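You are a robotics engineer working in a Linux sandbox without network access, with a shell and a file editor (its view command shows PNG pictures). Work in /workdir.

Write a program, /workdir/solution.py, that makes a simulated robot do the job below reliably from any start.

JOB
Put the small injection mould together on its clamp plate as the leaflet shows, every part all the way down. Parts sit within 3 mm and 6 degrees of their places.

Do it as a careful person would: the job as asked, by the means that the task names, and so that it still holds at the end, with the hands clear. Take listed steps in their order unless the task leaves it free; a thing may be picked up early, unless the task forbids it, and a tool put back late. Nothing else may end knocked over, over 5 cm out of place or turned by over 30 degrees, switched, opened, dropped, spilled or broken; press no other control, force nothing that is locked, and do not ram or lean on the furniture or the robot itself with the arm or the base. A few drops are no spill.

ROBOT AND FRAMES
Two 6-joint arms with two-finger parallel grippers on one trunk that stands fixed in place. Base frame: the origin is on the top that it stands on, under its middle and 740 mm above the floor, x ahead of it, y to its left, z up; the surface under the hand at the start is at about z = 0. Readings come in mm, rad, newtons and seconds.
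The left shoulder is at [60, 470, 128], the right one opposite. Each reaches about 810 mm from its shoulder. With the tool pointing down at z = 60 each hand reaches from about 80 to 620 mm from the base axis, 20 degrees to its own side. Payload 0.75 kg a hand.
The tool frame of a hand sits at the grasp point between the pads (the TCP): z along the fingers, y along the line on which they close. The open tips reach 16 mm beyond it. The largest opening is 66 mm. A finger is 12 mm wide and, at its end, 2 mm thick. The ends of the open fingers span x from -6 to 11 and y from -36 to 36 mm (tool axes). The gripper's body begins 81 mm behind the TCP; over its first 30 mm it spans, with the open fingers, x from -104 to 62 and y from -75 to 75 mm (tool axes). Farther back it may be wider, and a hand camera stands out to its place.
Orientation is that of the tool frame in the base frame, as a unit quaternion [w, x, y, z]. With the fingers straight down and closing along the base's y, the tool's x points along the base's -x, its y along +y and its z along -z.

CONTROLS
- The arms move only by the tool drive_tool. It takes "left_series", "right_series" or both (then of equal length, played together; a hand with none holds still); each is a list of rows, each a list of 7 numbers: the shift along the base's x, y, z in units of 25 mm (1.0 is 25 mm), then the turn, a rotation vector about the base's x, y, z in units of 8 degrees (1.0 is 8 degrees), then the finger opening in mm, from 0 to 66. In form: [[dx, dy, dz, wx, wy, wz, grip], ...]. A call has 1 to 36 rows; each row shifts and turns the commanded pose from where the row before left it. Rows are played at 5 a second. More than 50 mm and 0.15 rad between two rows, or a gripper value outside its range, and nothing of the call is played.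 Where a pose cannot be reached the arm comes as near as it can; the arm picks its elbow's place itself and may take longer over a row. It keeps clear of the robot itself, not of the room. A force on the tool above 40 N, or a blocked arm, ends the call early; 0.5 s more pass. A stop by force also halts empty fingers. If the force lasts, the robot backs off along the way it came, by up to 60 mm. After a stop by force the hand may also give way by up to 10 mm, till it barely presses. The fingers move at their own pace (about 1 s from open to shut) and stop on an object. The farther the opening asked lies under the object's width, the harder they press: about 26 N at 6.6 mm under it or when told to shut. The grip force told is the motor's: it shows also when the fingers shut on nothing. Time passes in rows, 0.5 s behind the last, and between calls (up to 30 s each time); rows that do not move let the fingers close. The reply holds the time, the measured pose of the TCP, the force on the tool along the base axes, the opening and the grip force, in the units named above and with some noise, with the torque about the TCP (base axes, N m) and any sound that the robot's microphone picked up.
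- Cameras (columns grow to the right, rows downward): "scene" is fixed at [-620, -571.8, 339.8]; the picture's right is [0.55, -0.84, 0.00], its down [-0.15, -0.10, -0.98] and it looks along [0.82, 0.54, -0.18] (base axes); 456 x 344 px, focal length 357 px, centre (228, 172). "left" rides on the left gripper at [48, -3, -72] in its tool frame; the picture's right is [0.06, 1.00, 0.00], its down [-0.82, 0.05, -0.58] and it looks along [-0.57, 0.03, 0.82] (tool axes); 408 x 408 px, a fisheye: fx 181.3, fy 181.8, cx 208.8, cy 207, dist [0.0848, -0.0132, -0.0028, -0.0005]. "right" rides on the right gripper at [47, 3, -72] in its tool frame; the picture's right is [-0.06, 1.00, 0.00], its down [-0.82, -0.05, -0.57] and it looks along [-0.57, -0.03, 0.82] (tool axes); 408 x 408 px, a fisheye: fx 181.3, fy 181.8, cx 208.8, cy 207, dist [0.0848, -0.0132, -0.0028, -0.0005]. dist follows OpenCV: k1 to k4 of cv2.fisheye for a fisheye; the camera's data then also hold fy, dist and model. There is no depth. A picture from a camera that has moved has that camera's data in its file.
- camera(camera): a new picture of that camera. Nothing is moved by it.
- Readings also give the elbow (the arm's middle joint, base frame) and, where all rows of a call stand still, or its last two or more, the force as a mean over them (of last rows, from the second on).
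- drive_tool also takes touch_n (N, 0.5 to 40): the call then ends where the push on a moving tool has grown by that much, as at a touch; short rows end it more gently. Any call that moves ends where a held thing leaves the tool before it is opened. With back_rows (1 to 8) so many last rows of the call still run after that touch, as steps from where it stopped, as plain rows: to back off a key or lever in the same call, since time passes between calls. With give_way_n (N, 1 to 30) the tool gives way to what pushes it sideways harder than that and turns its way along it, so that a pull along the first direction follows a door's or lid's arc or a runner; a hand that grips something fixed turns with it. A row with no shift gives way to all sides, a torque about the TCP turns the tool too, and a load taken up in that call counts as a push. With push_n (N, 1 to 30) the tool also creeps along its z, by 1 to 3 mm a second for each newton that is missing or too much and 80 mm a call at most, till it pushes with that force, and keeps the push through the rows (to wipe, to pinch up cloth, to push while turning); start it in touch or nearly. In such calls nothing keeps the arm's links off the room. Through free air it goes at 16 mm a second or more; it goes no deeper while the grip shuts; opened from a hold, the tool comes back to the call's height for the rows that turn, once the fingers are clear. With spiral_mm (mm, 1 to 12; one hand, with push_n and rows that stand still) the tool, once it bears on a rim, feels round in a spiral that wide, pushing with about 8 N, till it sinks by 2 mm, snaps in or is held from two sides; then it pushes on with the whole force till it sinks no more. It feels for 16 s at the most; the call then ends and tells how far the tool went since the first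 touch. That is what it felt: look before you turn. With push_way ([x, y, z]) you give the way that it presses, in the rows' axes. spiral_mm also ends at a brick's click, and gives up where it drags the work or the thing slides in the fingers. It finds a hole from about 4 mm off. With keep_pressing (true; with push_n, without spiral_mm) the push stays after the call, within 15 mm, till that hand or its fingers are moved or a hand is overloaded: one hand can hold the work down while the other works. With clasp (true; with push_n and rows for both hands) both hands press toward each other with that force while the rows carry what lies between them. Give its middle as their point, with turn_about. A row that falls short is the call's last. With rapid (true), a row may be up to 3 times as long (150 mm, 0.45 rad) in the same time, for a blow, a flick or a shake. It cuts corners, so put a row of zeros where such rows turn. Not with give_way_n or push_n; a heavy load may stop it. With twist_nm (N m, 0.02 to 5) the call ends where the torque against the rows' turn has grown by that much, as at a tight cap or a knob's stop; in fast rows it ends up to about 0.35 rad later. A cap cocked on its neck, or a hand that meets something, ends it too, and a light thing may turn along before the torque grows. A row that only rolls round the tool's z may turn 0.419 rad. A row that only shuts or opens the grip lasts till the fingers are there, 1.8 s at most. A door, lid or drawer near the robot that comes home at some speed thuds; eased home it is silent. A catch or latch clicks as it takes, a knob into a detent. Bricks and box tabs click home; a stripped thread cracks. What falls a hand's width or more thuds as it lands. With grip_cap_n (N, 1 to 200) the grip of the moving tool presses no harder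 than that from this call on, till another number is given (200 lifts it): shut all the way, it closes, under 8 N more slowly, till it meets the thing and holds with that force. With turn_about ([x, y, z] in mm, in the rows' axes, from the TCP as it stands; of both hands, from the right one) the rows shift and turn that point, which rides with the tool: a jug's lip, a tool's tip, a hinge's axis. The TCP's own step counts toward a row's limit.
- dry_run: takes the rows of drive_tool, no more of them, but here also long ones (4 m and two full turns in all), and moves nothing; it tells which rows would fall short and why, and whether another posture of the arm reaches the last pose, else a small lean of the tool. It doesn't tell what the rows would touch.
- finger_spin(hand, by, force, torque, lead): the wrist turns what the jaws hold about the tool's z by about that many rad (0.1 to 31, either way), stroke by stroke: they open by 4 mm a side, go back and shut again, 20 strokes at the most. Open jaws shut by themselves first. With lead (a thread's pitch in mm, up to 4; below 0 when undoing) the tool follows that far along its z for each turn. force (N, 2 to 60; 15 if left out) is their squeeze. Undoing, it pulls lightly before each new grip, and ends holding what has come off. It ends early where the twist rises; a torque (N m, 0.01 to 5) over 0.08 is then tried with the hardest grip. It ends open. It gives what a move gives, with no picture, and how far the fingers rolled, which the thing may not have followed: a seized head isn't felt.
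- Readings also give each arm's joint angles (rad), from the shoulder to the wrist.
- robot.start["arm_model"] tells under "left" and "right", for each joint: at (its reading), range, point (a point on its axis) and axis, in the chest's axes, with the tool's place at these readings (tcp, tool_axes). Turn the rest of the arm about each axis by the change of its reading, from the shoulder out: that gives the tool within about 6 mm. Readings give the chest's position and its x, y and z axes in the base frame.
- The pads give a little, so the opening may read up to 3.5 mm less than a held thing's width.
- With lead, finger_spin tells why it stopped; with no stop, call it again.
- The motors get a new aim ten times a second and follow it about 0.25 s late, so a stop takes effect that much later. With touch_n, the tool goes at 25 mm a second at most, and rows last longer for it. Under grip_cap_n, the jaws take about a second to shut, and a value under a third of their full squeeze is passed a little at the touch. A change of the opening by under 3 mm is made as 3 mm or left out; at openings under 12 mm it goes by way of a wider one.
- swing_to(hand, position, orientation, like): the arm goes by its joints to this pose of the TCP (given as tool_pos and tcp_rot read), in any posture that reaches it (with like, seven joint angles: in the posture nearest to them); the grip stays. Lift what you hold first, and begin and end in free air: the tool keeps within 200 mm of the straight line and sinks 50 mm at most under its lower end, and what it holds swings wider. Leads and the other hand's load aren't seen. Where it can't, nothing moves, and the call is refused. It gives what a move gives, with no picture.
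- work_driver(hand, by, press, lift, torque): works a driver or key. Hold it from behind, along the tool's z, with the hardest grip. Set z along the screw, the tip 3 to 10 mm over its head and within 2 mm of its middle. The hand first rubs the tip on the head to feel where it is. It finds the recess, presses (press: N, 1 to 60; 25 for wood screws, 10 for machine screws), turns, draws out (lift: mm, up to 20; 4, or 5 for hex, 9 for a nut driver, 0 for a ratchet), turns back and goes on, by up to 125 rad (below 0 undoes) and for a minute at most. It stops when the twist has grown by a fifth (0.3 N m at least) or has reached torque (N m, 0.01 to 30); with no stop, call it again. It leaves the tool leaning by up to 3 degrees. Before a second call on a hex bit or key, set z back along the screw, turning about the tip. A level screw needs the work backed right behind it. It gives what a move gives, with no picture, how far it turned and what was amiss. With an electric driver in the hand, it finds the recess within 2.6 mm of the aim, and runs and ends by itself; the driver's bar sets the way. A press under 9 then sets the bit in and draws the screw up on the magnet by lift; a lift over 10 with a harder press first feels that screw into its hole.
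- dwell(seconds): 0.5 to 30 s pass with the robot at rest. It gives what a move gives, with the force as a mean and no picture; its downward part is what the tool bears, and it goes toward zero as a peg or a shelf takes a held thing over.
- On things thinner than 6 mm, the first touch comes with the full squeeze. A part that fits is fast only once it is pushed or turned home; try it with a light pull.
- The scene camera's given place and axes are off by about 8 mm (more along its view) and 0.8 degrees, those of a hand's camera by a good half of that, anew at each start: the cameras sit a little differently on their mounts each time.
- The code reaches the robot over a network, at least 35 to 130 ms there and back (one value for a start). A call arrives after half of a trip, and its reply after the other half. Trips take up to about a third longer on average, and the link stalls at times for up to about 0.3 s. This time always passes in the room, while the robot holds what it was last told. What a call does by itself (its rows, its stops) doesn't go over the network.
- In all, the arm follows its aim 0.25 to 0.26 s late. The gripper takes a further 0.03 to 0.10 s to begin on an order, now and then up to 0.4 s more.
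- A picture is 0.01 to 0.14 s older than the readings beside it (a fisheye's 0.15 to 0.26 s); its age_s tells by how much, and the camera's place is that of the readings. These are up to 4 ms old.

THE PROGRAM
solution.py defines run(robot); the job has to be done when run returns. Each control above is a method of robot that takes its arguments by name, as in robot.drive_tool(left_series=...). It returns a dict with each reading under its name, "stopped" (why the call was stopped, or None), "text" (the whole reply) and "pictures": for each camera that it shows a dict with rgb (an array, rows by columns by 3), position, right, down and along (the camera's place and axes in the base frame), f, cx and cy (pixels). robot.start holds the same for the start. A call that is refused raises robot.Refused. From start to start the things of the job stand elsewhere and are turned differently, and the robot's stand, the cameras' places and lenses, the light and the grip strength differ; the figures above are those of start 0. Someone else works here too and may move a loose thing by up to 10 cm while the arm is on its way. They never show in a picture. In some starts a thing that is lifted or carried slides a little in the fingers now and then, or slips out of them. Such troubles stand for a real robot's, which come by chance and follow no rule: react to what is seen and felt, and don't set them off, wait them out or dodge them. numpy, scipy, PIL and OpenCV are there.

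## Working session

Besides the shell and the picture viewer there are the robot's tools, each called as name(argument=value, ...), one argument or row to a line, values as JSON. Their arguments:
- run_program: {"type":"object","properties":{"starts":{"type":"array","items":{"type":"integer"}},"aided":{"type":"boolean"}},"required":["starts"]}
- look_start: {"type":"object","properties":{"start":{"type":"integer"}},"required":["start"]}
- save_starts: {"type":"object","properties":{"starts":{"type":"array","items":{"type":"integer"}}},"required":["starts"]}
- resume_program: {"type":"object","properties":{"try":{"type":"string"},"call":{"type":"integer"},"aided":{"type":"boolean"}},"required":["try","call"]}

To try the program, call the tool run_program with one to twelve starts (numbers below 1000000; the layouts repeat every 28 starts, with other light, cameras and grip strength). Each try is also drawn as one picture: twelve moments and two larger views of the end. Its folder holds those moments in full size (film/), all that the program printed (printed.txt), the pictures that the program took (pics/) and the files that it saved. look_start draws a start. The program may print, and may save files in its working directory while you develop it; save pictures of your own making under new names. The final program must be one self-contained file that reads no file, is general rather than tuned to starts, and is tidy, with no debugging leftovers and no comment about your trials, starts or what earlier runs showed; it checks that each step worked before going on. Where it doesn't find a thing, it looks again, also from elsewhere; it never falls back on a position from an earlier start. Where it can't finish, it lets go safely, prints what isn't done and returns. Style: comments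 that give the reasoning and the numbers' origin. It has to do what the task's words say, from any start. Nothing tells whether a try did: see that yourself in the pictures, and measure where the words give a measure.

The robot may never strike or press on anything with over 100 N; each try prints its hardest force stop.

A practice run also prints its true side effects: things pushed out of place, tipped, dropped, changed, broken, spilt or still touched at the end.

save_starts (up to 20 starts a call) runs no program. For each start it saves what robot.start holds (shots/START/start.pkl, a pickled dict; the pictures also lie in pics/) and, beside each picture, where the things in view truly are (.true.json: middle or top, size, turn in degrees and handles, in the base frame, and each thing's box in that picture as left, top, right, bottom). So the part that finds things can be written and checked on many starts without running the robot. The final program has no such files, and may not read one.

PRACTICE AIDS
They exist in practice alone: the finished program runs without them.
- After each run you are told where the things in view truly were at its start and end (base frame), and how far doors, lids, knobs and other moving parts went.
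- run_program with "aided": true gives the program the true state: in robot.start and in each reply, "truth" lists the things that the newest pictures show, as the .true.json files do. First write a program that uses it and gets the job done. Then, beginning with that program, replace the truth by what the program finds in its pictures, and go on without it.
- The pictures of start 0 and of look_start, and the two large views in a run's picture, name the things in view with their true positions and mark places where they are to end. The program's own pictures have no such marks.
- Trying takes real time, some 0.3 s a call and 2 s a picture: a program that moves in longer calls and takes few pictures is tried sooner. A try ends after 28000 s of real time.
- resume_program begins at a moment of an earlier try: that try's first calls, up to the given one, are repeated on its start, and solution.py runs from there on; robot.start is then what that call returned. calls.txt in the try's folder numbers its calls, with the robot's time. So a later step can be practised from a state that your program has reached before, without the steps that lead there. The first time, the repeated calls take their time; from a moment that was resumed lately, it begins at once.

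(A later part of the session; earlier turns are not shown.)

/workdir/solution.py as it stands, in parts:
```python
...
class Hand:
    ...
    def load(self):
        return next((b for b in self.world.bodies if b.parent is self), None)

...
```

```bash
cd /workdir && python3 sm.py 031 | cut -c1-220 | head -120
```

```text
== 031_start213
 | cost 0.35 [np.float64(0.4), inf]
ejecpi l0 pk(0,-2,0) V58[17,-0] m1.0/4 e1 eT-7 l0.4 p0.4 v(-0.1,-0.1,0.0;0.1;84) | cost 0.34 [np.float64(4.2), np.float64(0.3), np.float64(7.4), np.float64(0.3)]
retusp r8 pk(-0,-0,-2) V86 m0.1/6 e-6 l1.8 p1.8 v(-0.2,0.2,1.8;1.9;97) | cost 0.02 [np.float64(21.2), np.float64(0.0)]
retusp r0 pk(-1,-1,1) V60 m0.1/6 e-6 l-0.4 p-0.4 v(0.1,0.1,1.9;2.1;97) | cost 1.03 [np.float64(2.3), np.float64(479.0), np.float64(1.0), inf]
spacbl l0 pk(-1,2,1) V56[-6,30] m0.3/5 e-10 l-0.7 p-0.7 v(-0.1,-0.1,0.3;0.2;86) | cost 2.30 [np.float64(2.3), np.float64(461.1)]
spacbl l16 pk(-1,1,1) V55[6,-0] m0.1/3 e-7 l0.6 p0.6 v(-0.2,-0.1,0.4;0.2;91) | cost 0.64 [np.float64(0.6), inf]
corepl l0 pk(-1,-0,1) V58[17,0] m0.5/3 e-8 l1.7 p1.7 v(0.2,-0.2,0.7;0.0;96) | cost 0.02 [np.float64(2.7), np.float64(0.0), np.float64(5.2), np.float64(0.2)]
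corein r0 pk(-1,1,-0) V83 m0.4/9 e-7 l7.7 p0.2 v(-0.0,-0.1,-1.5;0.5;85) | cost 0.25 [np.float64(6.9), np.float64(0.3)]
corein r0 pk(-3,1,1) V81 m0.2/5 e-4 eT-8 l9.6 p-1.9 v(0.1,-0.1,0.9;0.6;68) | cost 0.34 [inf, np.float64(0.3)]
cavipl r0 pk(1,0,1) V67[-16,-0] m0.4/5 e-8 l-0.4 p-0.4 v(0.2,-0.0,0.8;0.1;92) | cost 0.02 [inf, np.float64(0.0)]
sprubu r0 pk(0,-0,0) V76 m0.1/10 e-2 eT-6 l3.2 p5.0 p80.4 !321F p80.4 v(-0.0,0.1,-1.2;1.3;87) | cost 0.21 [inf, np.float64(0.2)]
locari r0 pk(-1,1,1) V70 m0.4/8 e-8 l-0.1 p-0.1 v(0.0,0.1,-0.7;0.1;78)
== 031_start214
 | cost 0.34 [np.float64(0.3), np.float64(220.6)]
ejecpi l0 pk(-0,-1,1) V72[14,1] m0.4/7 e-7 l0.9 p0.9 v(0.0,0.3,-0.2;0.1;88) | cost 0.02 [inf, np.float64(0.0), inf, np.float64(0.0)]
retusp r0 pk(-1,0,1) V90 m0.3/10 e-9 l-1.6 p-1.6 v(0.0,-0.0,1.1;1.0;67) | cost 0.03 [inf, np.float64(0.0)]
retusp r0 pk(-0,-0,1) V66 m0.5/7 e-9 l-0.5 p-0.5 v(-0.6,0.4,1.7;1.2;93) | cost 0.64 [np.float64(15.7), np.float64(272.8), np.float64(0.6), np.float64(69.5)]
spacbl l0 pk(-0,-2,1) V56[3,-30] m0.4/5 e-10 l0.7 p0.7 v(-0.0,0.0,0.3;0.0;61) | cost 32.48 [np.float64(41.9), np.float64(277.7), np.float64(32.5), np.float64(446.8)]
spacbl l24RELAY pk(-0,1,1) | cost 1.16 [np.float64(1.2), np.float64(27.8)]
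spacbl l8 pk(-1,-0,0) V63 m0.4/1 e-10 l1.3 p1.3 v(-0.1,0.1,-0.1;0.1;69) | cost 0.57 [np.float64(0.6), inf]
corepl l0 pk(-2,-1,1) V58[14,-0] m0.4/3 e-10 l1.8 p1.8 v(-0.0,-0.2,0.9;0.1;99) | cost 0.31 [np.float64(38.1), np.float64(0.3), np.float64(6.9), np.float64(0.3)]
corein r0 pk(0,1,0) V83 m0.4/6 e-11 l8.7 p0.8 v(0.1,0.1,0.7;0.6;79) | cost 0.35 [np.float64(38.2), np.float64(0.3)]
corein r8 pk(0,1,2) V86 m0.4/6 e-6 l7.0 p0.6 v(0.0,-0.0,-0.8;0.7;88) | cost 0.80 [inf, np.float64(0.8)]
cavipl r0 pk(1,-1,0) V52[-14,30] m0.3/6 e-8 l-0.9 p-0.9 v(0.2,-0.0,0.3;0.1;91) | cost 0.21 [inf, np.float64(0.2)]
sprubu r0 pk(1,-1,0) V78 m0.5/7 e-5 l4.5 p5.0 p82.4 !324F p81.0 v(-0.1,0.1,-1.8;1.5;94) | cost 0.35 [inf, np.float64(0.3)]
locari r8 pk(0,1,1) V62 m0.3/6 e-8 l-0.8 p-0.8 v(-0.1,-0.1,-0.6;0.2;74)
== 031_start215
 | cost 1.22 [np.float64(1.2), inf]
ejecpi l0 pk(-1,0,1) V53[13,-30] m0.3/6 e-5 l0.4 p0.4 v(0.3,0.1,0.7;0.1;70) | cost 1.35 [np.float64(4.2), np.float64(1.3), np.float64(8.0), np.float64(1.3)]
retusp r16 pk(-1,-1,1) V82 | FAILED the return spring has slid to the fingertips | cost 1.31 [np.float64(5.1), np.float64(1.3), np.float64(9.3), np.float64(1.3)]
retusp r16 | FAILED the return spring is not where it was | cost 1.34 [np.float64(5.4), np.float64(1.3), np.float64(10.4), np.float64(1.3)]
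retusp r16 pk(1,-0,1) V85 m0.1/9 e-8 l1.0 p1.0 v(0.0,-0.2,2.2;2.0;89) | cost 0.03 [np.float64(7.0), np.float64(0.0)]
retusp r0 pk(-3,1,1) V61 m0.5/6 e-6 l0.7 p0.7 v(-0.7,0.1,2.5;1.8;99) | cost 1.35 [np.float64(1.4), inf, np.float64(1.3), inf]
spacbl l0 pk(-0,2,1) !129SLIP | FAILED the spacer block has slipped from the fingers | cost 1.16 [np.float64(1.2), inf]
spacbl l0 pk(-1,1,1) V62[-13,0] m0.1/6 e-8 l-0.1 p-0.1 v(0.1,0.1,0.2;0.1;72) | cost 1.35 [np.float64(1.3), inf]
spacbl l0 pk(-1,1,1) V82 m0.2/6 e-10 l-0.1 p-0.1 v(-0.1,-0.1,0.8;0.1;84) | cost 1.44 [np.float64(1.4), inf]
corepl l0 pk(-1,-1,1) V60[16,-30] m0.4/7 e-9 l0.8 p0.8 v(0.4,-0.0,1.2;0.0;80) | cost 0.02 [np.float64(0.0), np.float64(0.5), np.float64(8.7), np.float64(0.5)]
corein l0 pk(-0,-1,-0) V74 m0.3/7 e-8 l7.8 !234F p-0.4 v(0.1,0.0,0.4;1.3;92) | cost 0.03 [np.float64(8.6), np.float64(0.0)]
corein r0 pk(0,-2,-1) V65 m0.2/8 e-6 l8.4 p1.3 v(-0.0,-0.1,0.2;1.4;62) | cost 1.71 [inf, np.float64(1.7)]
cavipl r8 pk(1,1,1) !288SLIP | FAILED the cavity plate has slipped from the fingers | cost 1.74 [inf, np.float64(1.7)]
cavipl r8 pk(1,0,-1) V63[-12,-0] m0.4/3 e-6 l-0.5 p-0.5 v(-0.1,-0.2,1.7;0.1;97) | cost 0.37 [inf, np.float64(0.4)]
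sprubu r8 pk(-1,-1,1) V75 m0.7/9 e-3 eT-6 l12.5 p5.0 p87.2 !370F p81.4 v(0.2,-0.1,-0.7;1.1;87) | cost 0.37 [inf, np.float64(0.4)]
locari r8 pk(-0,2,1) V74 m0.2/7 e-11 l-1.1 p-1.1 v(0.0,-0.0,-0.5;0.1;93)
== 031_start216
 | cost 1.04 [np.float64(1.0), inf]
ejecpi l0 pk(1,-1,1) V55[-5,-0] m0.5/5 e-6 l0.7 p0.7 v(0.2,0.2,0.5;0.1;85) | cost 1.33 [np.float64(3.9), np.float64(1.4), np.float64(4.3), np.float64(1.3)]
retusp r16 pk(2,2,-1) V86 m0.4/8 e-3 eT-15 l-4.8 p-4.8 v(-0.0,-0.3,2.2;2.2;98) | cost 0.12 [np.float64(5.2), np.float64(0.1)]
retusp r0 pk(-0,0,1) V67 m0.2/8 e-7 l-1.7 p-1.7 v(-0.1,0.0,2.9;1.2;92) | cost 0.34 [np.float64(0.3), np.float64(63.8), np.float64(0.5), inf]
spacbl l0 pk(-1,-1,1) V54 m0.3/4 e-6 l-0.0 p-0.0 v(0.1,0.2,-0.0;0.1;71) | cost 0.54 [np.float64(0.5), inf]
spacbl l0 pk(-1,1,0) V82 m0.4/5 e-8 l1.4 p1.4 v(0.0,0.1,0.5;0.1;87) | cost 1.27 [np.float64(1.3), inf]
corepl l0 pk(-0,-1,0) V53[16,-30] m0.4/3 e-6 l0.5 p0.5 v(0.1,0.0,1.2;0.0;69) | cost 0.34 [np.float64(1.5), np.float64(0.3), np.float64(5.3), np.float64(0.3)]
corein r8 pk(-1,1,-1) V91 m0.3/7 e-9 l8.4 p2.0 v(-0.0,-0.1,0.7;0.7;77) | cost 0.02 [np.float64(5.3), np.float64(0.0)]
corein r0 pk(1,-0,1) V66 m0.2/10 e-8 l8.0 p-0.3 v(-0.0,-0.1,0.1;1.1;73) | cost 1.02 [np.float64(20.4), np.float64(1.0)]
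cavipl r0 pk(0,-1,1) V56[-13,0] m0.5/5 e-10 l0.4 p0.4 v(-0.1,0.0,0.2;0.1;93) | cost 0.36 [np.float64(8.1), np.float64(0.4)]
sprubu r8 pk(-1,-0,-0) V83 m1.0/10 e-3 eT-10 l11.5 p5.0 p83.3 !306F !308F p81.5 v(-0.0,-0.1,-1.5;1.1;81) | cost 0.02 [inf, np.float64(0.0)]
locari r0 pk(-1,1,0) V79 m0.3/7 e-10 l0.1 p0.1 v(0.2,-0.1,-0.1;0.3;89)
== 031_start217
 | cost 4.10 [np.float64(4.1), inf]
ejecpi l0 | FAILED the ejector pin plate is not where it was | cost 0.11 [np.float64(0.1), inf]
ejecpi l0 pk(-0,1,1) V71[16,0] m0.7/4 e-4 eT-5 l2.2 p2.2 v(-0.0,0.3,0.5;0.1;83) | cost 1.33 [np.float64(88.6), np.float64(3.1), np.float64(12.5), np.float64(1.3)]
retusp r16 pk(-1,2,1) V84 m0.2/9 e-5 l-1.7 p-1.7 v(-0.3,-0.1,1.9;1.9;93) | cost 1.81 [np.float64(93.6), np.float64(1.8)]
retusp r8 pk(-1,0,0) V64 m0.4/9 e-8 l-0.6 p-0.6 v(0.4,0.5,1.6;2.0;96) | cost 1.19 [np.float64(1.2), inf, np.float64(14.7), np.float64(215.2)]
spacbl l0 pk(-0,2,1) V64[-6,30] m0.4/5 e-9 l-0.1 p-0.1 v(0.1,0.1,0.6;0.2;80) | cost 14.79 [np.float64(14.8), np.float64(360.2)]
spacbl l8 pk(-1,-0,1) V63 m0.5/4 e-10 l0.8 p0.8 v(-0.1,-0.0,0.0;0.2;77) | cost 0.13 [np.float64(0.1), inf]
corepl l0 pk(-1,0,-1) V62[16,-0] m0.5/5 e-9 l0.9 p0.9 v(0.3,-0.1,0.4;0.0;98) | cost 0.35 [np.float64(1.5), np.float64(0.4), np.float64(5.3), np.float64(0.4)]
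corein r8 pk(3,-0,0) V88 m1.1/2 e-10 l4.6 !224F p-0.7 v(-0.1,-0.1,-0.5;0.5;82) | cost 0.42 [np.float64(1.5), np.float64(0.4)]
corein r8 pk(-1,1,1) V86 m0.4/7 e-6 l8.8 p0.0 v(0.0,-0.1,-1.3;0.5;76) | cost 0.45 [np.float64(4.4), np.float64(0.5)]
cavipl r0 pk(-1,-2,-1) V62[-13,-0] m0.4/4 e-4 eT-12 l1.6 p1.6 v(0.1,0.1,1.0;0.1;94) | cost 0.92 [np.float64(11.9), np.float64(0.9)]
sprubu r8 pk(-0,-1,-0) V82 m0.4/11 e-3 eT-8 l11.1 p5.0 p84.6 p81.0 v(0.0,-0.0,-0.5;0.6;80) | cost 0.80 [inf, np.float64(0.8)]
locari r0 pk(-1,-0,-0) V69 m1.7/12 e-11 l-0.9 p-0.9 v(-0.4,-0.1,-0.1;0.1;84)
== 031_start218
 | cost 0.75 [inf, np.float64(0.7)]
ejecpi r0 pk(0,-1,0) V54[-5,30] m0.5/6 e-7 l0.5 p0.5 v(-0.4,0.1,0.7;0.1;89) | cost 0.03 [np.float64(0.0), np.float64(21.4), np.float64(0.0), inf]
retusp l0 pk(-0,-1,0) V65 m0.4/6 e-7 l-0.9 p-0.9 v(-1.0,-0.2,2.0;2.3;98) | cost 0.03 [np.float64(0.0), inf]
retusp l0 pk(-1,-1,1) V91 m0.1/8 e-8 l-1.7 p-1.7 v(0.1,0.1,1.1;2.7;98) | cost 0.55 [np.float64(5.1), np.float64(1.2), inf, np.float64(0.5)]
spacbl r8 pk(1,-1,1) V74 m0.4/4 e-9 l1.0 p1.0 v(-0.0,0.1,0.1;0.1;72) | cost 0.89 [np.float64(22.6), np.float64(0.9)]
spacbl r0 pk(-0,-0,0) V59[-6,30] m0.4/5 e-8 l-0.5 p-0.5 v(0.0,0.0,0.3;0.1;63) | cost 0.30 [inf, np.float64(0.3)]
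corepl r0 pk(2,0,1) V67[-15,0] m0.3/4 e-9 l1.1 p1.1 v(0.1,-0.4,1.0;0.1;98) | cost 0.01 [np.float64(0.0), np.float64(7.5), np.float64(0.0), np.float64(1.3)]
corein l0 pk(4,0,1) V64 m0.4/6 e-7 l9.6 p9.8 | FAILED the core insert is not all the way down | cost 0.00 [np.float64(0.0), np.float64(0.0), np.float64(4.0), np.float64(5.3)]
corein l0 pk(1,1,0) V65 m0.5/6 e-8 l8.8 p-0.4 v(0.0,0.1,0.2;1.3;79) | cost 0.03 [np.float64(0.0), np.float64(1.3)]
corein l0 pk(0,-0,1) V80 m0.4/6 e-8 l9.2 p-0.5 v(0.0,0.1,-1.0;0.9;89) | cost 1.07 [np.float64(1.1), inf]
cavipl l0 pk(-2,-0,-0) V60[17,-0] m0.4/5 e-7 l-0.3 p-0.3 v(-0.1,-0.2,0.1;0.0;87) | cost 0.03 [np.float64(0.0), inf]
sprubu l0 pk(-1,-1,1) V79 m0.2/6 e-4 eT-8 l6.0 p5.0 p87.7 !337F p80.4 v(-0.1,0.1,-1.8;1.9;86) | cost 0.01 [np.float64(0.0), inf]
locari l0 pk(0,-0,0) V67 m0.3/8 e-9 l-0.4 p-0.4 v(0.0,0.0,-0.5;0.3;83)
== 031_start219
 | cost 0.06 [inf, np.float64(0.1)]
ejecpi r0 pk(-0,2,1) V58[-14,-0] m0.3/10 e-7 l1.5 p1.5 v(0.1,0.1,1.0;0.1;84) | cost 0.02 [np.float64(0.1), np.float64(19.4), np.float64(0.0), np.float64(22.5)]
retusp l0 pk(-0,-2,1) V63 m0.5/7 e-5 l-1.0 p-1.0 v(-0.2,0.0,1.5;2.0;91) | cost 0.05 [np.float64(0.1), np.float64(5.4)]
retusp l0 pk(-0,-0,1) V90 m0.1/11 e-4 eT-12 l-2.5 p-2.5 v(-0.2,0.1,4.8;1.0;86) v(-0.2,0.8,4.5;2.1;97) p34.0 p31.9 v(-0.2,0.3,3.2;1.8;92) | cost 0.54 [np.float64(71.2), np.float64(0.5), inf, np.float64(0.8)]
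spacbl r8 pk(1,-1,1) V73 m0.3/3 e-7 l1.1 p1.1 v(0.1,-0.0,0.7;0.1;87) | cost 0.44 [inf, np.float64(0.4)]
spacbl r0 pk(0,1,1) V56[-5,30] m0.2/4 e-8 l0.5 p0.5 v(0.1,-0.0,0.7;0.1;88) | cost 0.46 [inf, np.float64(0.5)]
corepl r0 pk(0,0,1) V72[-17,-0] m0.3/4 e-10 l0.6 p0.6 v(-0.3,-0.2,0.8;0.0;97) | cost 0.01 [np.float64(0.3), np.float64(76.8), np.float64(0.0), np.float64(0.0)]
corein r0 pk(1,1,-0) V85 m0.1/10 e-8 l8.9 p1.1 v(-0.0,-0.2,-0.1;1.2;89) | cost 0.34 [np.float64(0.3), np.float64(94.7)]
corein l8 pk(3,-1,1) V89 m0.5/7 e-7 l9.0 p0.8 v(0.1,0.0,0.1;0.9;85) | cost 0.45 [np.float64(0.4), inf]
cavipl l0 pk(1,-0,-1) V66[15,-0] m0.4/6 e-11 l1.2 p1.2 v(-0.2,-0.2,0.7;0.1;96) | cost 0.03 [np.float64(0.0), inf]
sprubu l0 pk(-1,1,0) V87 m0.4/7 e-3 eT-7 l7.8 p5.0 p85.8 !341F p81.3 v(-0.1,0.2,-2.4;2.0;97) | cost 0.04 [np.float64(0.0), inf]
locari l0 pk(-0,1,1) V66 m0.4/8 e-8 l-0.7 p-0.7 v(-0.1,0.1,0.1;0.2;84)
== 031_start220
 | cost 0.48 [inf, np.float64(0.5)]
ejecpi r0 | FAILED the ejector pin plate is not where it was | cost 21.78 [inf, np.float64(44.6), np.float64(inf), np.float64(59.9)]
ejecpi r8RELAY pk(1,-0,1) | cost 1.31 [inf, np.float64(1.3)]
ejecpi r0 pk(2,-0,1) V78[-17,-0] m0.3/7 e-5 l0.7 p0.7 v(-0.2,-0.0,0.8;0.0;84) | cost 0.83 [np.float64(1.4), np.float64(4.6), np.float64(0.8), np.float64(5.9)]
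retusp l8 pk(-1,-1,1) V68 m0.2/4 e-7 l1.6 p1.6 v(0.3,-0.3,1.0;1.6;97) | cost 3.91 [np.float64(5.6), np.float64(3.9)]
retusp r24 pk(-1,-0,-1) V89 m0.3/7 e-4 eT-11 l-4.2 p-4.2 v(0.1,0.3,2.4;2.3;88) | cost 1.27 [inf, np.float64(1.3), inf, np.float64(1.5)]
spacbl r0 pk(0,-1,1) V76 m0.4/5 e-8 l0.7 p0.7 v(-0.0,0.1,-0.2;0.1;95) | cost 1.48 [inf, np.float64(1.5)]
spacbl r0 pk(1,-1,1) V53 m0.3/4 e-7 l0.2 p0.2 v(0.1,-0.0,0.1;0.1;63) | cost 0.54 [inf, np.float64(0.5)]
corepl r0 pk(2,1,1) V68[-18,-0] m0.5/4 e-7 l1.0 p1.0 v(0.1,-0.4,1.3;0.0;99) | cost 0.80 [np.float64(1.3), np.float64(5.3), np.float64(1.7), np.float64(0.8)]
corein r8 pk(0,1,-0) V87 m0.3/8 e-8 l6.7 !221F p1.0 v(0.0,-0.0,-1.1;0.3;92) | cost 2.53 [np.float64(2.5), np.float64(5.3)]
corein l16 pk(1,1,-1) V91 m0.5/5 e-8 l8.6 p3.4 v(-0.0,0.1,-0.9;1.1;87) | cost 2.15 [np.float64(2.1), np.float64(7.2)]
cavipl l16 pk(-0,0,1) V54[-10,-61] m0.2/1 e-9 l0.7 p0.7 v(0.1,-0.3,2.3;0.2;68) | cost 1.63 [np.float64(1.6), np.float64(6.0)]
sprubu l16 pk(-0,-1,1) V91 m0.5/11 e-4 eT-8 l12.3 p5.0 p84.4 p83.0 v(-0.1,-0.1,-1.5;2.3;82) | cost 1.39 [np.float64(1.4), inf]
locari l16 pk(0,-0,1) V92 m0.5/7 e-8 l-0.4 p-0.4 v(0.2,-0.5,0.1;0.8;95)
== 031_start221
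 | cost 8.50 [np.float64(97.5), np.float64(8.5)]
ejecpi r0 pk(1,-2,2) V68[-16,-0] m0.4/8 e-4 eT-7 l0.6 p0.6 v(0.1,-0.0,1.1;0.1;88) | cost 0.03 [np.float64(0.0), np.float64(1.3), np.float64(0.0), np.float64(3.2)]
retusp l0 pk(-0,-2,1) V66 m0.4/3 e-5 l-0.9 p-0.9 v(-0.0,-0.2,2.7;2.6;97) | cost 0.37 [np.float64(0.4), np.float64(3.0)]
retusp l8 pk(-2,-0,1) V96 m0.4/6 e-4 eT-12 l-2.5 p-2.5 v(-0.3,-0.6,2.8;1.9;92) | cost 0.30 [np.float64(178.9), np.float64(1.2), np.float64(1.7), np.float64(0.3)]
spacbl r0 pk(2,-0,1) V79 m0.4/4 e-4 eT-11 l0.4 p0.4 v(0.0,0.0,0.5;0.1;81) | cost 1.24 [np.float64(136.0), np.float64(1.2)]
spacbl r0 pk(1,-0,-0) V50 m0.5/4 e-7 l0.0 p0.0 v(-0.0,0.0,0.2;0.1;61) | cost 0.80 [inf, np.float64(0.8)]
```

```bash
cd /workdir && python3 dr.py 031 | cut -c1-200; grep -h "PLAN\|^cost" runs/031_start221/notes.txt | head -8
```

```text
== runs/031_start213
13 [4 looks] ejector pin plate 0 left pitch 0 at [ 97 219. -0. ] posture -1  c0
321    ODD 321 stopped in row 7 (right hand): the force on the tool passed its limit at 40 N (the readings are from after the stop); the commanded pose is no
== runs/031_start214
13 [4 looks] ejector pin plate 0 left pitch 0 at [125 226 0] posture -1  c0
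124 [0 looks] spacer block -62 left pitch 24 at [18 82 0. ] posture -1 to (([ 40., 140., 0.]), 0)  c32
324    ODD 324 stopped in row 7 (right hand): the force on the tool passed its limit at 40 N (the readings are from after the stop); the commanded pose is no
== runs/031_start215
13 [4 looks] ejector pin plate 0 left pitch 0 at [155 304 -0. ] posture -1  c1
58    FAILED the return spring has slid to the fingertips
66    FAILED the return spring is not where it was
129    ODD 129 stopped in row 8 (left hand): the held thing left the tool; the commanded pose is now the measured one ['stopped in row 8 (left hand): the hel
137 [2 looks] spacer block 62 left pitch 0 at [ 34 261 0] posture -1  c1
234    ODD 234 stopped in row 6 (left hand): the force on the tool passed its limit at 40 N (the readings are from after the stop); the commanded pose is now
288    ODD 288 stopped in row 8 (right hand): the held thing left the tool; the commanded pose is now the measured one ['stopped in row 8 (right hand): the h
296 [2 looks] cavity plate 0 right pitch 8 at [ 262 -219 0] posture -1  c2
370    ODD 370 stopped in row 3 (right hand): the force on the tool passed its limit at 40 N (the readings are from after the stop); the commanded pose is no
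== runs/031_start216
13 [4 looks] ejector pin plate 0 left pitch 0 at [168 340 -0. ] posture -1  c1
306    ODD 306 stopped in row 7 (right hand): the force on the tool passed its limit at 40 N (the readings are from after the stop); the commanded pose is no
308    ODD 308 stopped in row 6 (right hand): the force on the tool passed its limit at 40 N (the readings are from after the stop); the commanded pose is no
== runs/031_start217
13 [4 looks] ejector pin plate 0 left pitch 0 at [ 48 253 -0] posture -1  c4
18    FAILED the ejector pin plate is not where it was
224    ODD 224 stopped in row 6 (right hand): the force on the tool passed its limit at 40 N (the readings are from after the stop); the commanded pose is no
== runs/031_start218
13 [4 looks] ejector pin plate 0 right pitch 0 at [ 151 -269 -0] posture -1  c1
207    FAILED the core insert is not all the way down
337    ODD 337 stopped in row 7 (left hand): the force on the tool passed its limit at 40 N (the readings are from after the stop); the commanded pose is now
== runs/031_start219
13 [4 looks] ejector pin plate 0 right pitch 0 at [ 120 -278 -0. ] posture -1  c0
341    ODD 341 stopped in row 4 (left hand): the force on the tool passed its limit at 40 N (the readings are from after the stop); the commanded pose is now
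== runs/031_start220
13 [4 looks] ejector pin plate 0 right pitch 0 at [ 129 -291 -0] posture -1  c0
17    FAILED the ejector pin plate is not where it was
17 [0 looks] ejector pin plate 0 right pitch 8 at [ 97 -242 -0] posture -1 to (([ 160., -280., 0.]), 0)  c22
221    ODD 221 stopped in row 5 (right hand): the force on the tool passed its limit at 42 N (the readings are from after the stop); the commanded pose is no
== runs/031_start221
13 [4 looks] ejector pin plate 0 right pitch 0 at [ 114 -195 0. ] posture -1  c8
252    ODD 252 stopped in row 6 (left hand): the force on the tool passed its limit at 40 N (the readings are from after the stop); the commanded pose is now
320    ODD 320 stopped in row 7 (left hand): the force on the tool passed its limit at 40 N (the readings are from after the stop); the commanded pose is now
322    ODD 322 stopped in row 6 (left hand): the force on the tool passed its limit at 40 N (the readings are from after the stop); the commanded pose is now
== runs/031_start222
13 [4 looks] ejector pin plate 0 right pitch 0 at [ 120 -295 -0. ] posture -1  c0
109    FAILED the spacer block is not where it was
112    FAILED the spacer block is not where it was
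== runs/031_start223
13 [4 looks] ejector pin plate 0 left pitch 0 at [130 289 -0] posture -1  c0
208    ODD 208 stopped in row 1 (right hand): the force on the tool passed its limit at 40 N (the readings are from after the stop); the commanded pose is no
313    ODD 313 stopped in row 4 (right hand): the force on the tool passed its limit at 40 N (the readings are from after the stop); the commanded pose is no
315    ODD 315 stopped in row 6 (right hand): the force on the tool passed its limit at 40 N (the readings are from after the stop); the commanded pose is no
== runs/031_start224
13 [4 looks] ejector pin plate 0 left pitch 0 at [122 266 -0. ] posture -1  c0
126    FAILED the spacer block is not where it was
131 [2 looks] spacer block -62 left pitch 16 at [-34 93 -0. ] posture -1 to (([ 80., 140., 0.]), 0)  c21
331    ODD 331 stopped in row 5 (right hand): the force on the tool passed its limit at 40 N (the readings are from after the stop); the commanded pose is no
cost 8.50 [np.float64(97.5), np.float64(8.5)]
PLAN ejector pin plate 0.00 right  pitch 0.00 at [ 114.57 -195.48    0.  ] posture -1 to None clamp [ 99.86 -31.51]
cost 0.03 [np.float64(0.0), np.float64(1.3), np.float64(0.0), np.float64(3.2)]
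PLAN return spring 38.00 left  pitch 0.00 at [238.47  67.26  15.71] posture -1 to None clamp [ 98.87 -33.73]
cost 0.37 [np.float64(0.4), np.float64(3.0)]
PLAN return spring -38.00 left  pitch 8.00 at [252.54 101.72  15.6 ] posture -1 to None clamp [ 99.6  -35.07]
cost 0.30 [np.float64(178.9), np.float64(1.2), np.float64(1.7), np.float64(0.3)]
PLAN spacer block 62.00 right  pitch 0.00 at [238.79 -67.34  -0.02] posture -1 to None clamp [ 99.74 -35.24]
```

View /workdir/runs/031_start221/film.png

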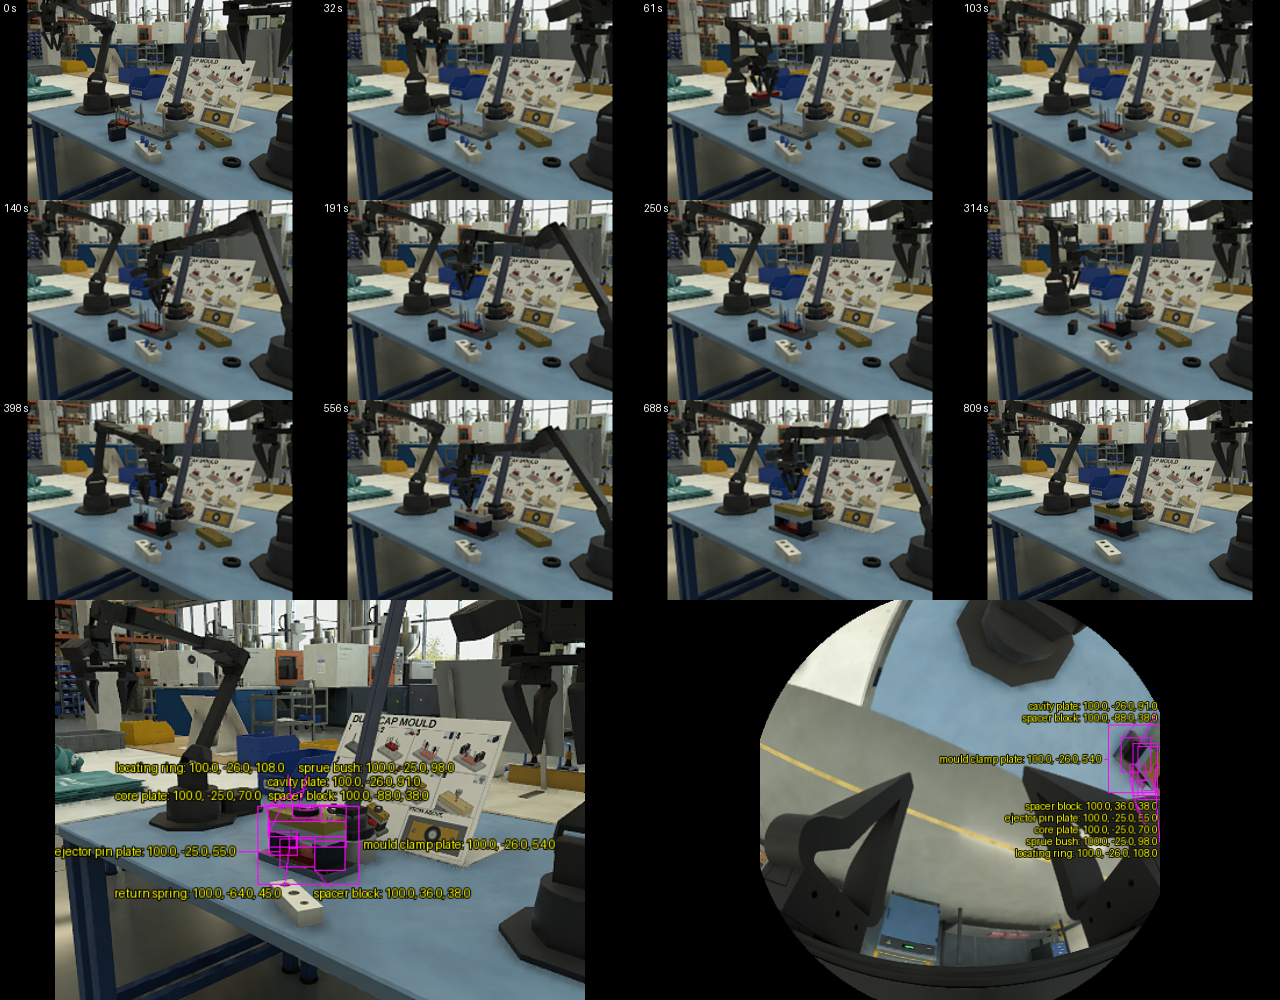

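```bash
cd /workdir && ls runs | sed 's/_.*//' | uniq -c | tr '\n' ';'; echo; for d in runs/*; do if [ -f $d/notes.txt ]; then grep -n -A3 "the held thing left the tool" $d/notes.txt | grep -o "FAILED.*" | sed "s|^|$d |"; fi; done
```

```text
      1 002;      1 004;      1 005;      1 006;      1 007;      1 008;     12 009;      1 010;      2 011;      2 012;      4 013;      2 014;      4 015;      1 016;      1 017;      4 018;      6 019;      1 020;      1 021;     12 022;      1 023;      4 024;      2 025;     12 026;      2 027;      6 028;      3 029;      3 030;     12 031;
runs/018_start3 FAILED the arm was stopped on its way up
runs/019_start57 FAILED the arm was stopped on its way
runs/026_start206 FAILED the core insert has slipped from the fingers
runs/026_start207 FAILED the ejector pin plate has slipped from the fingers
runs/026_start207 FAILED the cavity plate has slipped from the fingers
runs/027_start207 FAILED the return spring has slipped from the fingers
runs/027_start207 FAILED the locating ring has slipped from the fingers
runs/027_start207 FAILED the locating ring has slipped from the fingers
runs/028_start209 FAILED the spacer block has slipped from the fingers
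runs/028_start209 FAILED the spacer block has slipped from the fingers
runs/031_start215 FAILED the spacer block has slipped from the fingers
runs/031_start215 FAILED the cavity plate has slipped from the fingers
```

```bash
cd /workdir && cat dropy.py; cat an18.py; awk 'length > 110' src/*.py | wc -l; awk 'length > 100' src/*.py | wc -l
```

```text
# forced drops during the lift
_grasp = Job.grasp; DONE = {}
def grasp(self, arm, body, grip):
    _grasp(self, arm, body, grip)
    k = len(self.world.mould.shape.parts) - 1
    if DONE.get(k, 0) < WHICH.get(k, 0) and body.shape is body.shape.part:
        DONE[k] = DONE.get(k, 0) + 1; rng = np.random.default_rng(k + 20 * DONE[k] + int(arm.robot.start['left_tool_pos'][0] * 10))
        old = arm.robot; row = int(rng.integers(4, 11))
        class R:
            Refused = old.Refused
            def __getattr__(s, k): return getattr(old, k)
            def drive_tool(s, **kw):
                for r in kw[arm.name + '_series'][row:]: r[6] = min(66, arm.gap + 12)
                return old.drive_tool(**kw)
        arm.robot = R()
        try: self.rise(arm)
        finally: arm.robot = old
        note('DROP', body.shape.name, row, body.pose()[:3, 3])
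        arm.set_grip(0)
Job.grasp = grasp
import glob,re,sys,numpy as np
num=lambda s:np.array([float(x) for x in re.findall(r'-?\d+\.?\d*',s)])
for run in sorted(sum([glob.glob(f'runs/{p}*') for p in sys.argv[1:]],[])):
    try: T=open(run+'/notes.txt').read().split('\n')
    except: continue
    last=None
    for l in T:
        if l.startswith('PLAN'): part=' '.join(l.split()[1:3]);last=None;k=0
        if l.startswith('  look'): n=l.split()[1]
        if l.startswith('engaged'): last='x'
        if 'left the tool' in l or 'slipped' in l and l.startswith('FAILED'): print(run[5:],part,l[:40])
        if l.startswith('    held') and not isinstance(last,str):
            v=num(l);k+=1
            if last is None:
                if abs(v[3:6]).max()>3.5: print(run[5:],n,part,'first',v)
            elif abs(v-last)[:3].max()>3 or abs(v-last)[3:6].max()>3: print(run[5:],n,part,k,last[:6],'->',v)
            last=v
21
69
```

```bash
cd /workdir && for d in runs/*; do if grep -q "DROP sprue" $d/notes.txt 2>/dev/null; then echo "== $d"; grep -A60 "DROP sprue" $d/notes.txt | grep -v "^  look\|candidate\|held\|press\|^cost" | cut -c1-170 | head -14; fi; done
```

```text
== runs/024_start100
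DROP sprue bush 0.56 [ 76.09  -3.99 179.15]
PLAN spacer block 62.00 left  pitch 0.00 at [ -0.01 175.02] clamp [125.16 113.76]
pick off [-1.95 -0.07  0.35  0.37  0.29 -0.22]
ODD 68 None ['heard: thud']
DROP spacer block 0.12 [ 29.64 168.91 130.99]
PLAN spacer block -62.00 left  pitch 8.00 at [ 37.15 310.27] clamp [125.2  113.63]
pick off [-0.77  0.63 -0.02 -0.06  0.2  -0.06]
ODD 82 None ['heard: thud']
DROP spacer block 0.18 [ 42.04 275.53 146.08]
PLAN core insert 20.00 left  pitch 0.00 at [125.23 -31.28] clamp [125.32 113.52]
pick off [ 0.3   1.7  -0.91  0.09 -0.14 -0.27]
ODD 95 None ['heard: thud']
DROP core insert 0.42 [129.11  27.55 145.52]
PLAN core insert -20.00 right  pitch 16.00 at [ -0.71 -96.93] clamp [125.46 113.69]
== runs/024_start102
DROP sprue bush 0.42 [ 138.42 -246.71  154.84]
PLAN spacer block 62.00 left  pitch 0.00 at [ 35.48 221.83] clamp [156.78   3.52]
pick off [-1.06 -0.35  0.97  0.12  0.37 -0.39]
ODD 66 None ['heard: thud']
DROP spacer block 0.13 [ 47.97 188.29 138.03]
PLAN spacer block -62.00 left  pitch 24.00 at [17.55 80.89] clamp [156.11   3.69]
pick off [-1.96  1.24  1.42 -0.02  0.5  -0.12]
ODD 80 None ['heard: thud, thud']
DROP spacer block 0.86 [208.39  51.49 149.4 ]
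PLAN core insert 20.00 right  pitch 0.00 at [ -13.07 -179.66] clamp [157.06   3.38]
FAILED the core insert is not where it was
PLAN core insert -20.00 right  pitch 0.00 at [  59.49 -174.5 ] clamp [156.75   3.38]
pick off [-0.6   0.58  0.89  0.26  0.01  0.19]
ODD 100 None ['heard: thud']
== runs/024_start107
DROP sprue bush 0.56 [197.14  94.01 141.42]
PLAN spacer block 62.00 right  pitch 8.00 at [ 147.26 -147.03] clamp [119.04   5.96]
pick off [-0.1  -1.31  1.41 -0.47 -0.12  0.23]
ODD 71 None ['heard: thud']
ODD 72 None ['heard: thud, thud']
DROP spacer block 0.65 [139.99   4.69 149.35]
PLAN spacer block -62.00 right  pitch 0.00 at [ 242.87 -243.85] clamp [120.8    7.38]
pick off [ 2.03  0.76  1.04 -0.26 -0.59 -0.13]
ODD 86 None ['heard: thud']
DROP spacer block 0.22 [ 231.66 -209.31  136.43]
PLAN core insert 20.00 right  pitch 0.00 at [226.98   9.18] clamp [120.67   8.09]
pick off [-0.48 -0.44  0.17 -0.22 -0.01 -0.17]
ODD 99 None ['heard: thud']
DROP core insert 0.67 [173.79  21.88 136.03]
== runs/024_start110
DROP sprue bush 0.54 [243.94 126.85 150.34]
PLAN spacer block 62.00 right  pitch 8.00 at [ 142.08 -149.3 ] clamp [130.57 -11.93]
pick off [-0.12 -1.81 -0.42 -0.36 -0.04 -0.04]
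ODD 67 None ['heard: thud']
DROP spacer block 0.32 [144.66 -89.41 142.24]
PLAN spacer block -62.00 right  pitch 0.00 at [ 274.49 -175.22] clamp [130.47 -12.05]
pick off [-0.4  -1.64 -0.41  0.02 -0.08  0.24]
ODD 81 None ['heard: thud']
DROP spacer block 0.88 [160.15 -81.84 129.91]
PLAN core insert 20.00 right  pitch 8.00 at [239.56  45.48] clamp [129.93 -12.28]
pick off [-0.74 -0.9  -1.23 -0.49  0.24 -0.  ]
ODD 94 None ['heard: thud']
ODD 95 None ['heard: thud, thud']
DROP core insert 0.55 [179.8   32.26 135.64]
== runs/025_start100
DROP sprue bush 0.26 [  59.56 -134.68  167.39]
FAILED the sprue bush has slipped from the fingers
PLAN sprue bush 0.00 right RELAY pitch 32.00 at [139.66  -2.14  -1.32] posture 5 to (array([140., -40.,  13.]), 90) clamp [125.93 120.52]
ODD 776 None ["right hand out of reach, approached as far as the arm can: row 3 (row 3: the arm would meet the robot's body; short by 4.0 mm and 0.035 rad)"]
REFUSED 776 swing_to it found no way there; nothing moved
ODD 777 None ["right hand out of reach, approached as far as the arm can: row 1 (row 1: the arm would meet the robot's body; short by 22.0 mm and 0.122 rad)"]
REFUSED 777 swing_to it found no way there; nothing moved
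ODD 778 None ["right hand out of reach, approached as far as the arm can: row 1 (row 1: the arm would meet the robot's body; short by 23.0 mm and 0.122 rad)"]
REFUSED 778 swing_to it found no way there; nothing moved
ODD 779 None ["right hand out of reach, approached as far as the arm can: row 1 (row 1: the arm would meet the robot's body; short by 12.0 mm and 0.105 rad)"]
REFUSED 779 swing_to it found no way there; nothing moved
ODD 780 None ["right hand out of reach, approached as far as the arm can: row 1 (row 1: the arm would meet the robot's body; short by 12.0 mm and 0.105 rad)"]
REFUSED 780 swing_to it found no way there; nothing moved
ODD 781 None ["right hand out of reach, approached as far as the arm can: row 1 (row 1: the arm would meet the robot's body; short by 13.0 mm and 0.105 rad)"]
== runs/028_start200
DROP sprue bush 6 [291.84 244.44 136.16]
FAILED the sprue bush has slipped from the fingers
PLAN sprue bush 0.00 left  pitch 0.00 at [290.16 243.09  10.27] posture -1 to None clamp [163.96  12.88]
pick off [-0.42 -0.94  0.32 -0.17 -0.03  0.03]
ODD 448 None ['heard: thud, thud']
DROP sprue bush 7 [290.6  245.21 134.27]
FAILED the sprue bush has slipped from the fingers
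== runs/028_start208
DROP sprue bush 7 [258.6  292.19 134.72]
FAILED the sprue bush has slipped from the fingers
PLAN sprue bush 0.00 left  pitch 0.00 at [258.62 292.57  11.01] posture -1 to None clamp [155.2  -22.26]
pick off [ 0.54 -0.6   0.37 -0.31 -0.03  0.01]
ODD 430 None ['heard: thud, thud, thud, thud']
DROP sprue bush 10 [259.   293.33 135.1 ]
ODD 431 None ['heard: thud, thud, thud, thud']
FAILED the sprue bush has slipped from the fingers
== runs/028_start210
DROP sprue bush 5 [250.07 204.97 138.01]
FAILED the sprue bush has slipped from the fingers
PLAN sprue bush 0.00 left  pitch 8.00 at [247.16 204.91  10.87] posture -1 to None clamp [144.61 -51.16]
pick off [ 0.78  0.37  0.5   0.81 -0.48 -0.14]
ODD 437 None ['heard: thud']
DROP sprue bush 10 [245.28 207.37 135.97]
FAILED the sprue bush has slipped from the fingers
== runs/028_start212
DROP sprue bush 10 [  54.01 -209.29  133.83]
FAILED the sprue bush has slipped from the fingers
PLAN sprue bush 0.00 right RELAY pitch 32.00 at [ -31.87 -155.7    -1.05] posture 5 to (array([120., -60.,  13.]), 90) clamp [126.35 117.91]
pick off [-0.03 -2.48  0.17 -0.58 -0.09 -0.33]
PLAN sprue bush 0.00 right RELAY pitch 16.00 at [126.76 -56.67  -1.56] posture 4 to (array([160., -20.,   0.]), 0) clamp [125.89 118.07]
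FAILED the sprue bush is not where it was
PLAN sprue bush 0.00 right RELAY pitch 8.00 at [128.72 -49.79  -9.04] posture 4 to (array([120., -60.,   0.]), 0) clamp [125.41 118.09]
FAILED the sprue bush is not where it was
```

```bash
cd /workdir && cat calls.py; python3 - <<'E'
import pickle,glob,numpy as np,re
import solution
for d in ['runs/031_start215','runs/028_start209','runs/027_start207','runs/026_start207','runs/026_start206']:
    try: L=pickle.load(open(d+'/log.pkl','rb'))
    except Exception as e: print(d,'no log'); continue
    prev=None
    for e in L:
        if e[0]=='call':
            if e[3].get('stopped') and 'left the tool' in e[3]['stopped']:
                h='left' if 'left_series' in e[2] else 'right'
                print(d,e[4],e[3]['stopped'][:30],len(e[2][h+'_series']),prev[h+'_tool_pos'],e[3][h+'_tool_pos'],[x for x in e[3]['text'].split('\n') if 'sound' in x or 'thud' in x])
            prev=e[3]
E
```

```text
from dv import *
LG=pickle.load(open(f'runs/{sys.argv[1]}/log.pkl','rb'));a,b=map(int,sys.argv[2:4]);n=0
for e in LG:
    if e[0]=='call':
        n=e[4]
        if a<=n<=b and e[1]!='camera':
            r=e[3];kw=e[2];h='left' if 'left_series' in kw or kw.get('hand')=='left' else 'right';q=unsign(h,r[h+'_joint angles'])
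            print(n,e[1][:5],{k:v for k,v in kw.items() if k in('push_n','touch_n')},r[h+'_tool_pos'],'pitch %.0f'%((q[1]+q[2]+q[4]-np.pi)*1e3),r[h+'_force'],r[h+'_finger_gap'],r[h+'_grip_force'],'STOP' if r['stopped'] else '')
        if a<=n<=b and e[1]=='camera':
            print(n,'cam',[(t['name'][:9],t['centre'],t.get('tilt')) for t in e[3].get('truth',[]) if len(sys.argv)>4 and sys.argv[4] in t['name']])
    if e[0]=='note' and a<=n<=b and not e[1].startswith('  look'): print('      ',e[1][:100])
runs/031_start215 129 stopped in row 8 (left hand):  15 [-14.0, 252.2, 41.2] [-14.2, 250.4, 113.1] []
runs/031_start215 288 stopped in row 8 (right hand): 14 [258.3, -207.4, 27.1] [254.8, -207.6, 103.9] []
runs/028_start209 119 stopped in row 6 (right hand): 15 [219.3, -278.4, 40.1] [220.4, -278.3, 89.8] []
runs/028_start209 175 stopped in row 8 (right hand): 13 [264.0, -133.7, 40.3] [263.7, -134.4, 131.5] []
runs/027_start207 48 stopped in row 7 (left hand):  12 [174.7, 75.1, 47.7] [175.5, 75.5, 119.3] []
runs/027_start207 351 stopped in row 7 (left hand):  16 [156.2, 315.1, 18.7] [156.7, 316.1, 69.7] []
runs/027_start207 369 stopped in row 8 (left hand):  16 [162.2, 313.1, 19.4] [162.2, 314.1, 82.5] []
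runs/026_start207 no log
runs/026_start206 no log
```

```bash
cd /workdir && cp -r src src_ctx7 && cat ed.py && awk 'length > 100 {print FILENAME":"FNR": "length}' src/*.py | sed 's/src\///' | tr '\n' ' '; which flake8 pyflakes pycodestyle black pylint
```

```text
def sub(p,*pairs):
    p='/workdir/src/'+p if '/' not in p else p
    s=open(p).read()
    for a,b in pairs:
        assert s.count(a)==1,(p,a,s.count(a))
        s=s.replace(a,b)
    open(p,'w').write(s)
def between(p,a,b,new):
    p='/workdir/src/'+p
    s=open(p).read();i=s.index(a);k=s.index(b,i) if b else len(s)
    open(p,'w').write(s[:i]+new+s[k:])
p2_model.py:49: 101 p2_model.py:119: 104 p2_model.py:145: 112 p2_model.py:164: 107 p2_model.py:166: 107 p2_model.py:168: 105 p2_model.py:177: 104 p2_model.py:228: 109 p2_model.py:229: 103 p3_vision.py:123: 110 p3_vision.py:185: 104 p3_vision.py:194: 114 p4_world.py:103: 102 p4_world.py:135: 107 p4_world.py:198: 106 p4_world.py:205: 109 p4_world.py:214: 102 p4_world.py:232: 103 p4_world.py:234: 104 p4_world.py:273: 107 p4_world.py:277: 102 p4_world.py:278: 116 p4_world.py:322: 111 p4_world.py:325: 106 p4_world.py:326: 109 p4_world.py:334: 111 p4_world.py:342: 120 p4_world.py:343: 196 p4_world.py:347: 118 p5_arm.py:50: 102 p5_arm.py:61: 102 p5_arm.py:189: 105 p5_arm.py:238: 101 p5_arm.py:242: 108 p6_plan.py:13: 101 p6_plan.py:29: 110 p6_plan.py:39: 113 p6_plan.py:49: 110 p6_plan.py:58: 101 p6_plan.py:59: 114 p6_plan.py:78: 105 p6_plan.py:105: 112 p6_plan.py:117: 104 p6_plan.py:132: 121 p6_plan.py:161: 119 p6_plan.py:164: 104 p6_plan.py:165: 102 p6_plan.py:166: 110 p7_job.py:39: 101 p7_job.py:74: 112 p7_job.py:89: 111 p7_job.py:91: 108 p7_job.py:122: 104 p7_job.py:129: 104 p7_job.py:138: 110 p7_job.py:145: 122 p7_job.py:146: 103 p7_job.py:169: 109 p7_job.py:186: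 103 p7_job.py:209: 119 p7_job.py:220: 126 p7_job.py:246: 109 p7_job.py:248: 106 p7_job.py:256: 117 p7_job.py:258: 106 p7_job.py:334: 105 p7_job.py:354: 145 p7_job.py:359: 111 p7_job.py:398: 101 which: no flake8 in (/usr/local/sbin:/usr/local/bin:/usr/sbin:/usr/bin:/sbin:/bin)
which: no pyflakes in (/usr/local/sbin:/usr/local/bin:/usr/sbin:/usr/bin:/sbin:/bin)
which: no pycodestyle in (/usr/local/sbin:/usr/local/bin:/usr/sbin:/usr/bin:/sbin:/bin)
which: no black in (/usr/local/sbin:/usr/local/bin:/usr/sbin:/usr/bin:/sbin:/bin)
which: no pylint in (/usr/local/sbin:/usr/local/bin:/usr/sbin:/usr/bin:/sbin:/bin)
```

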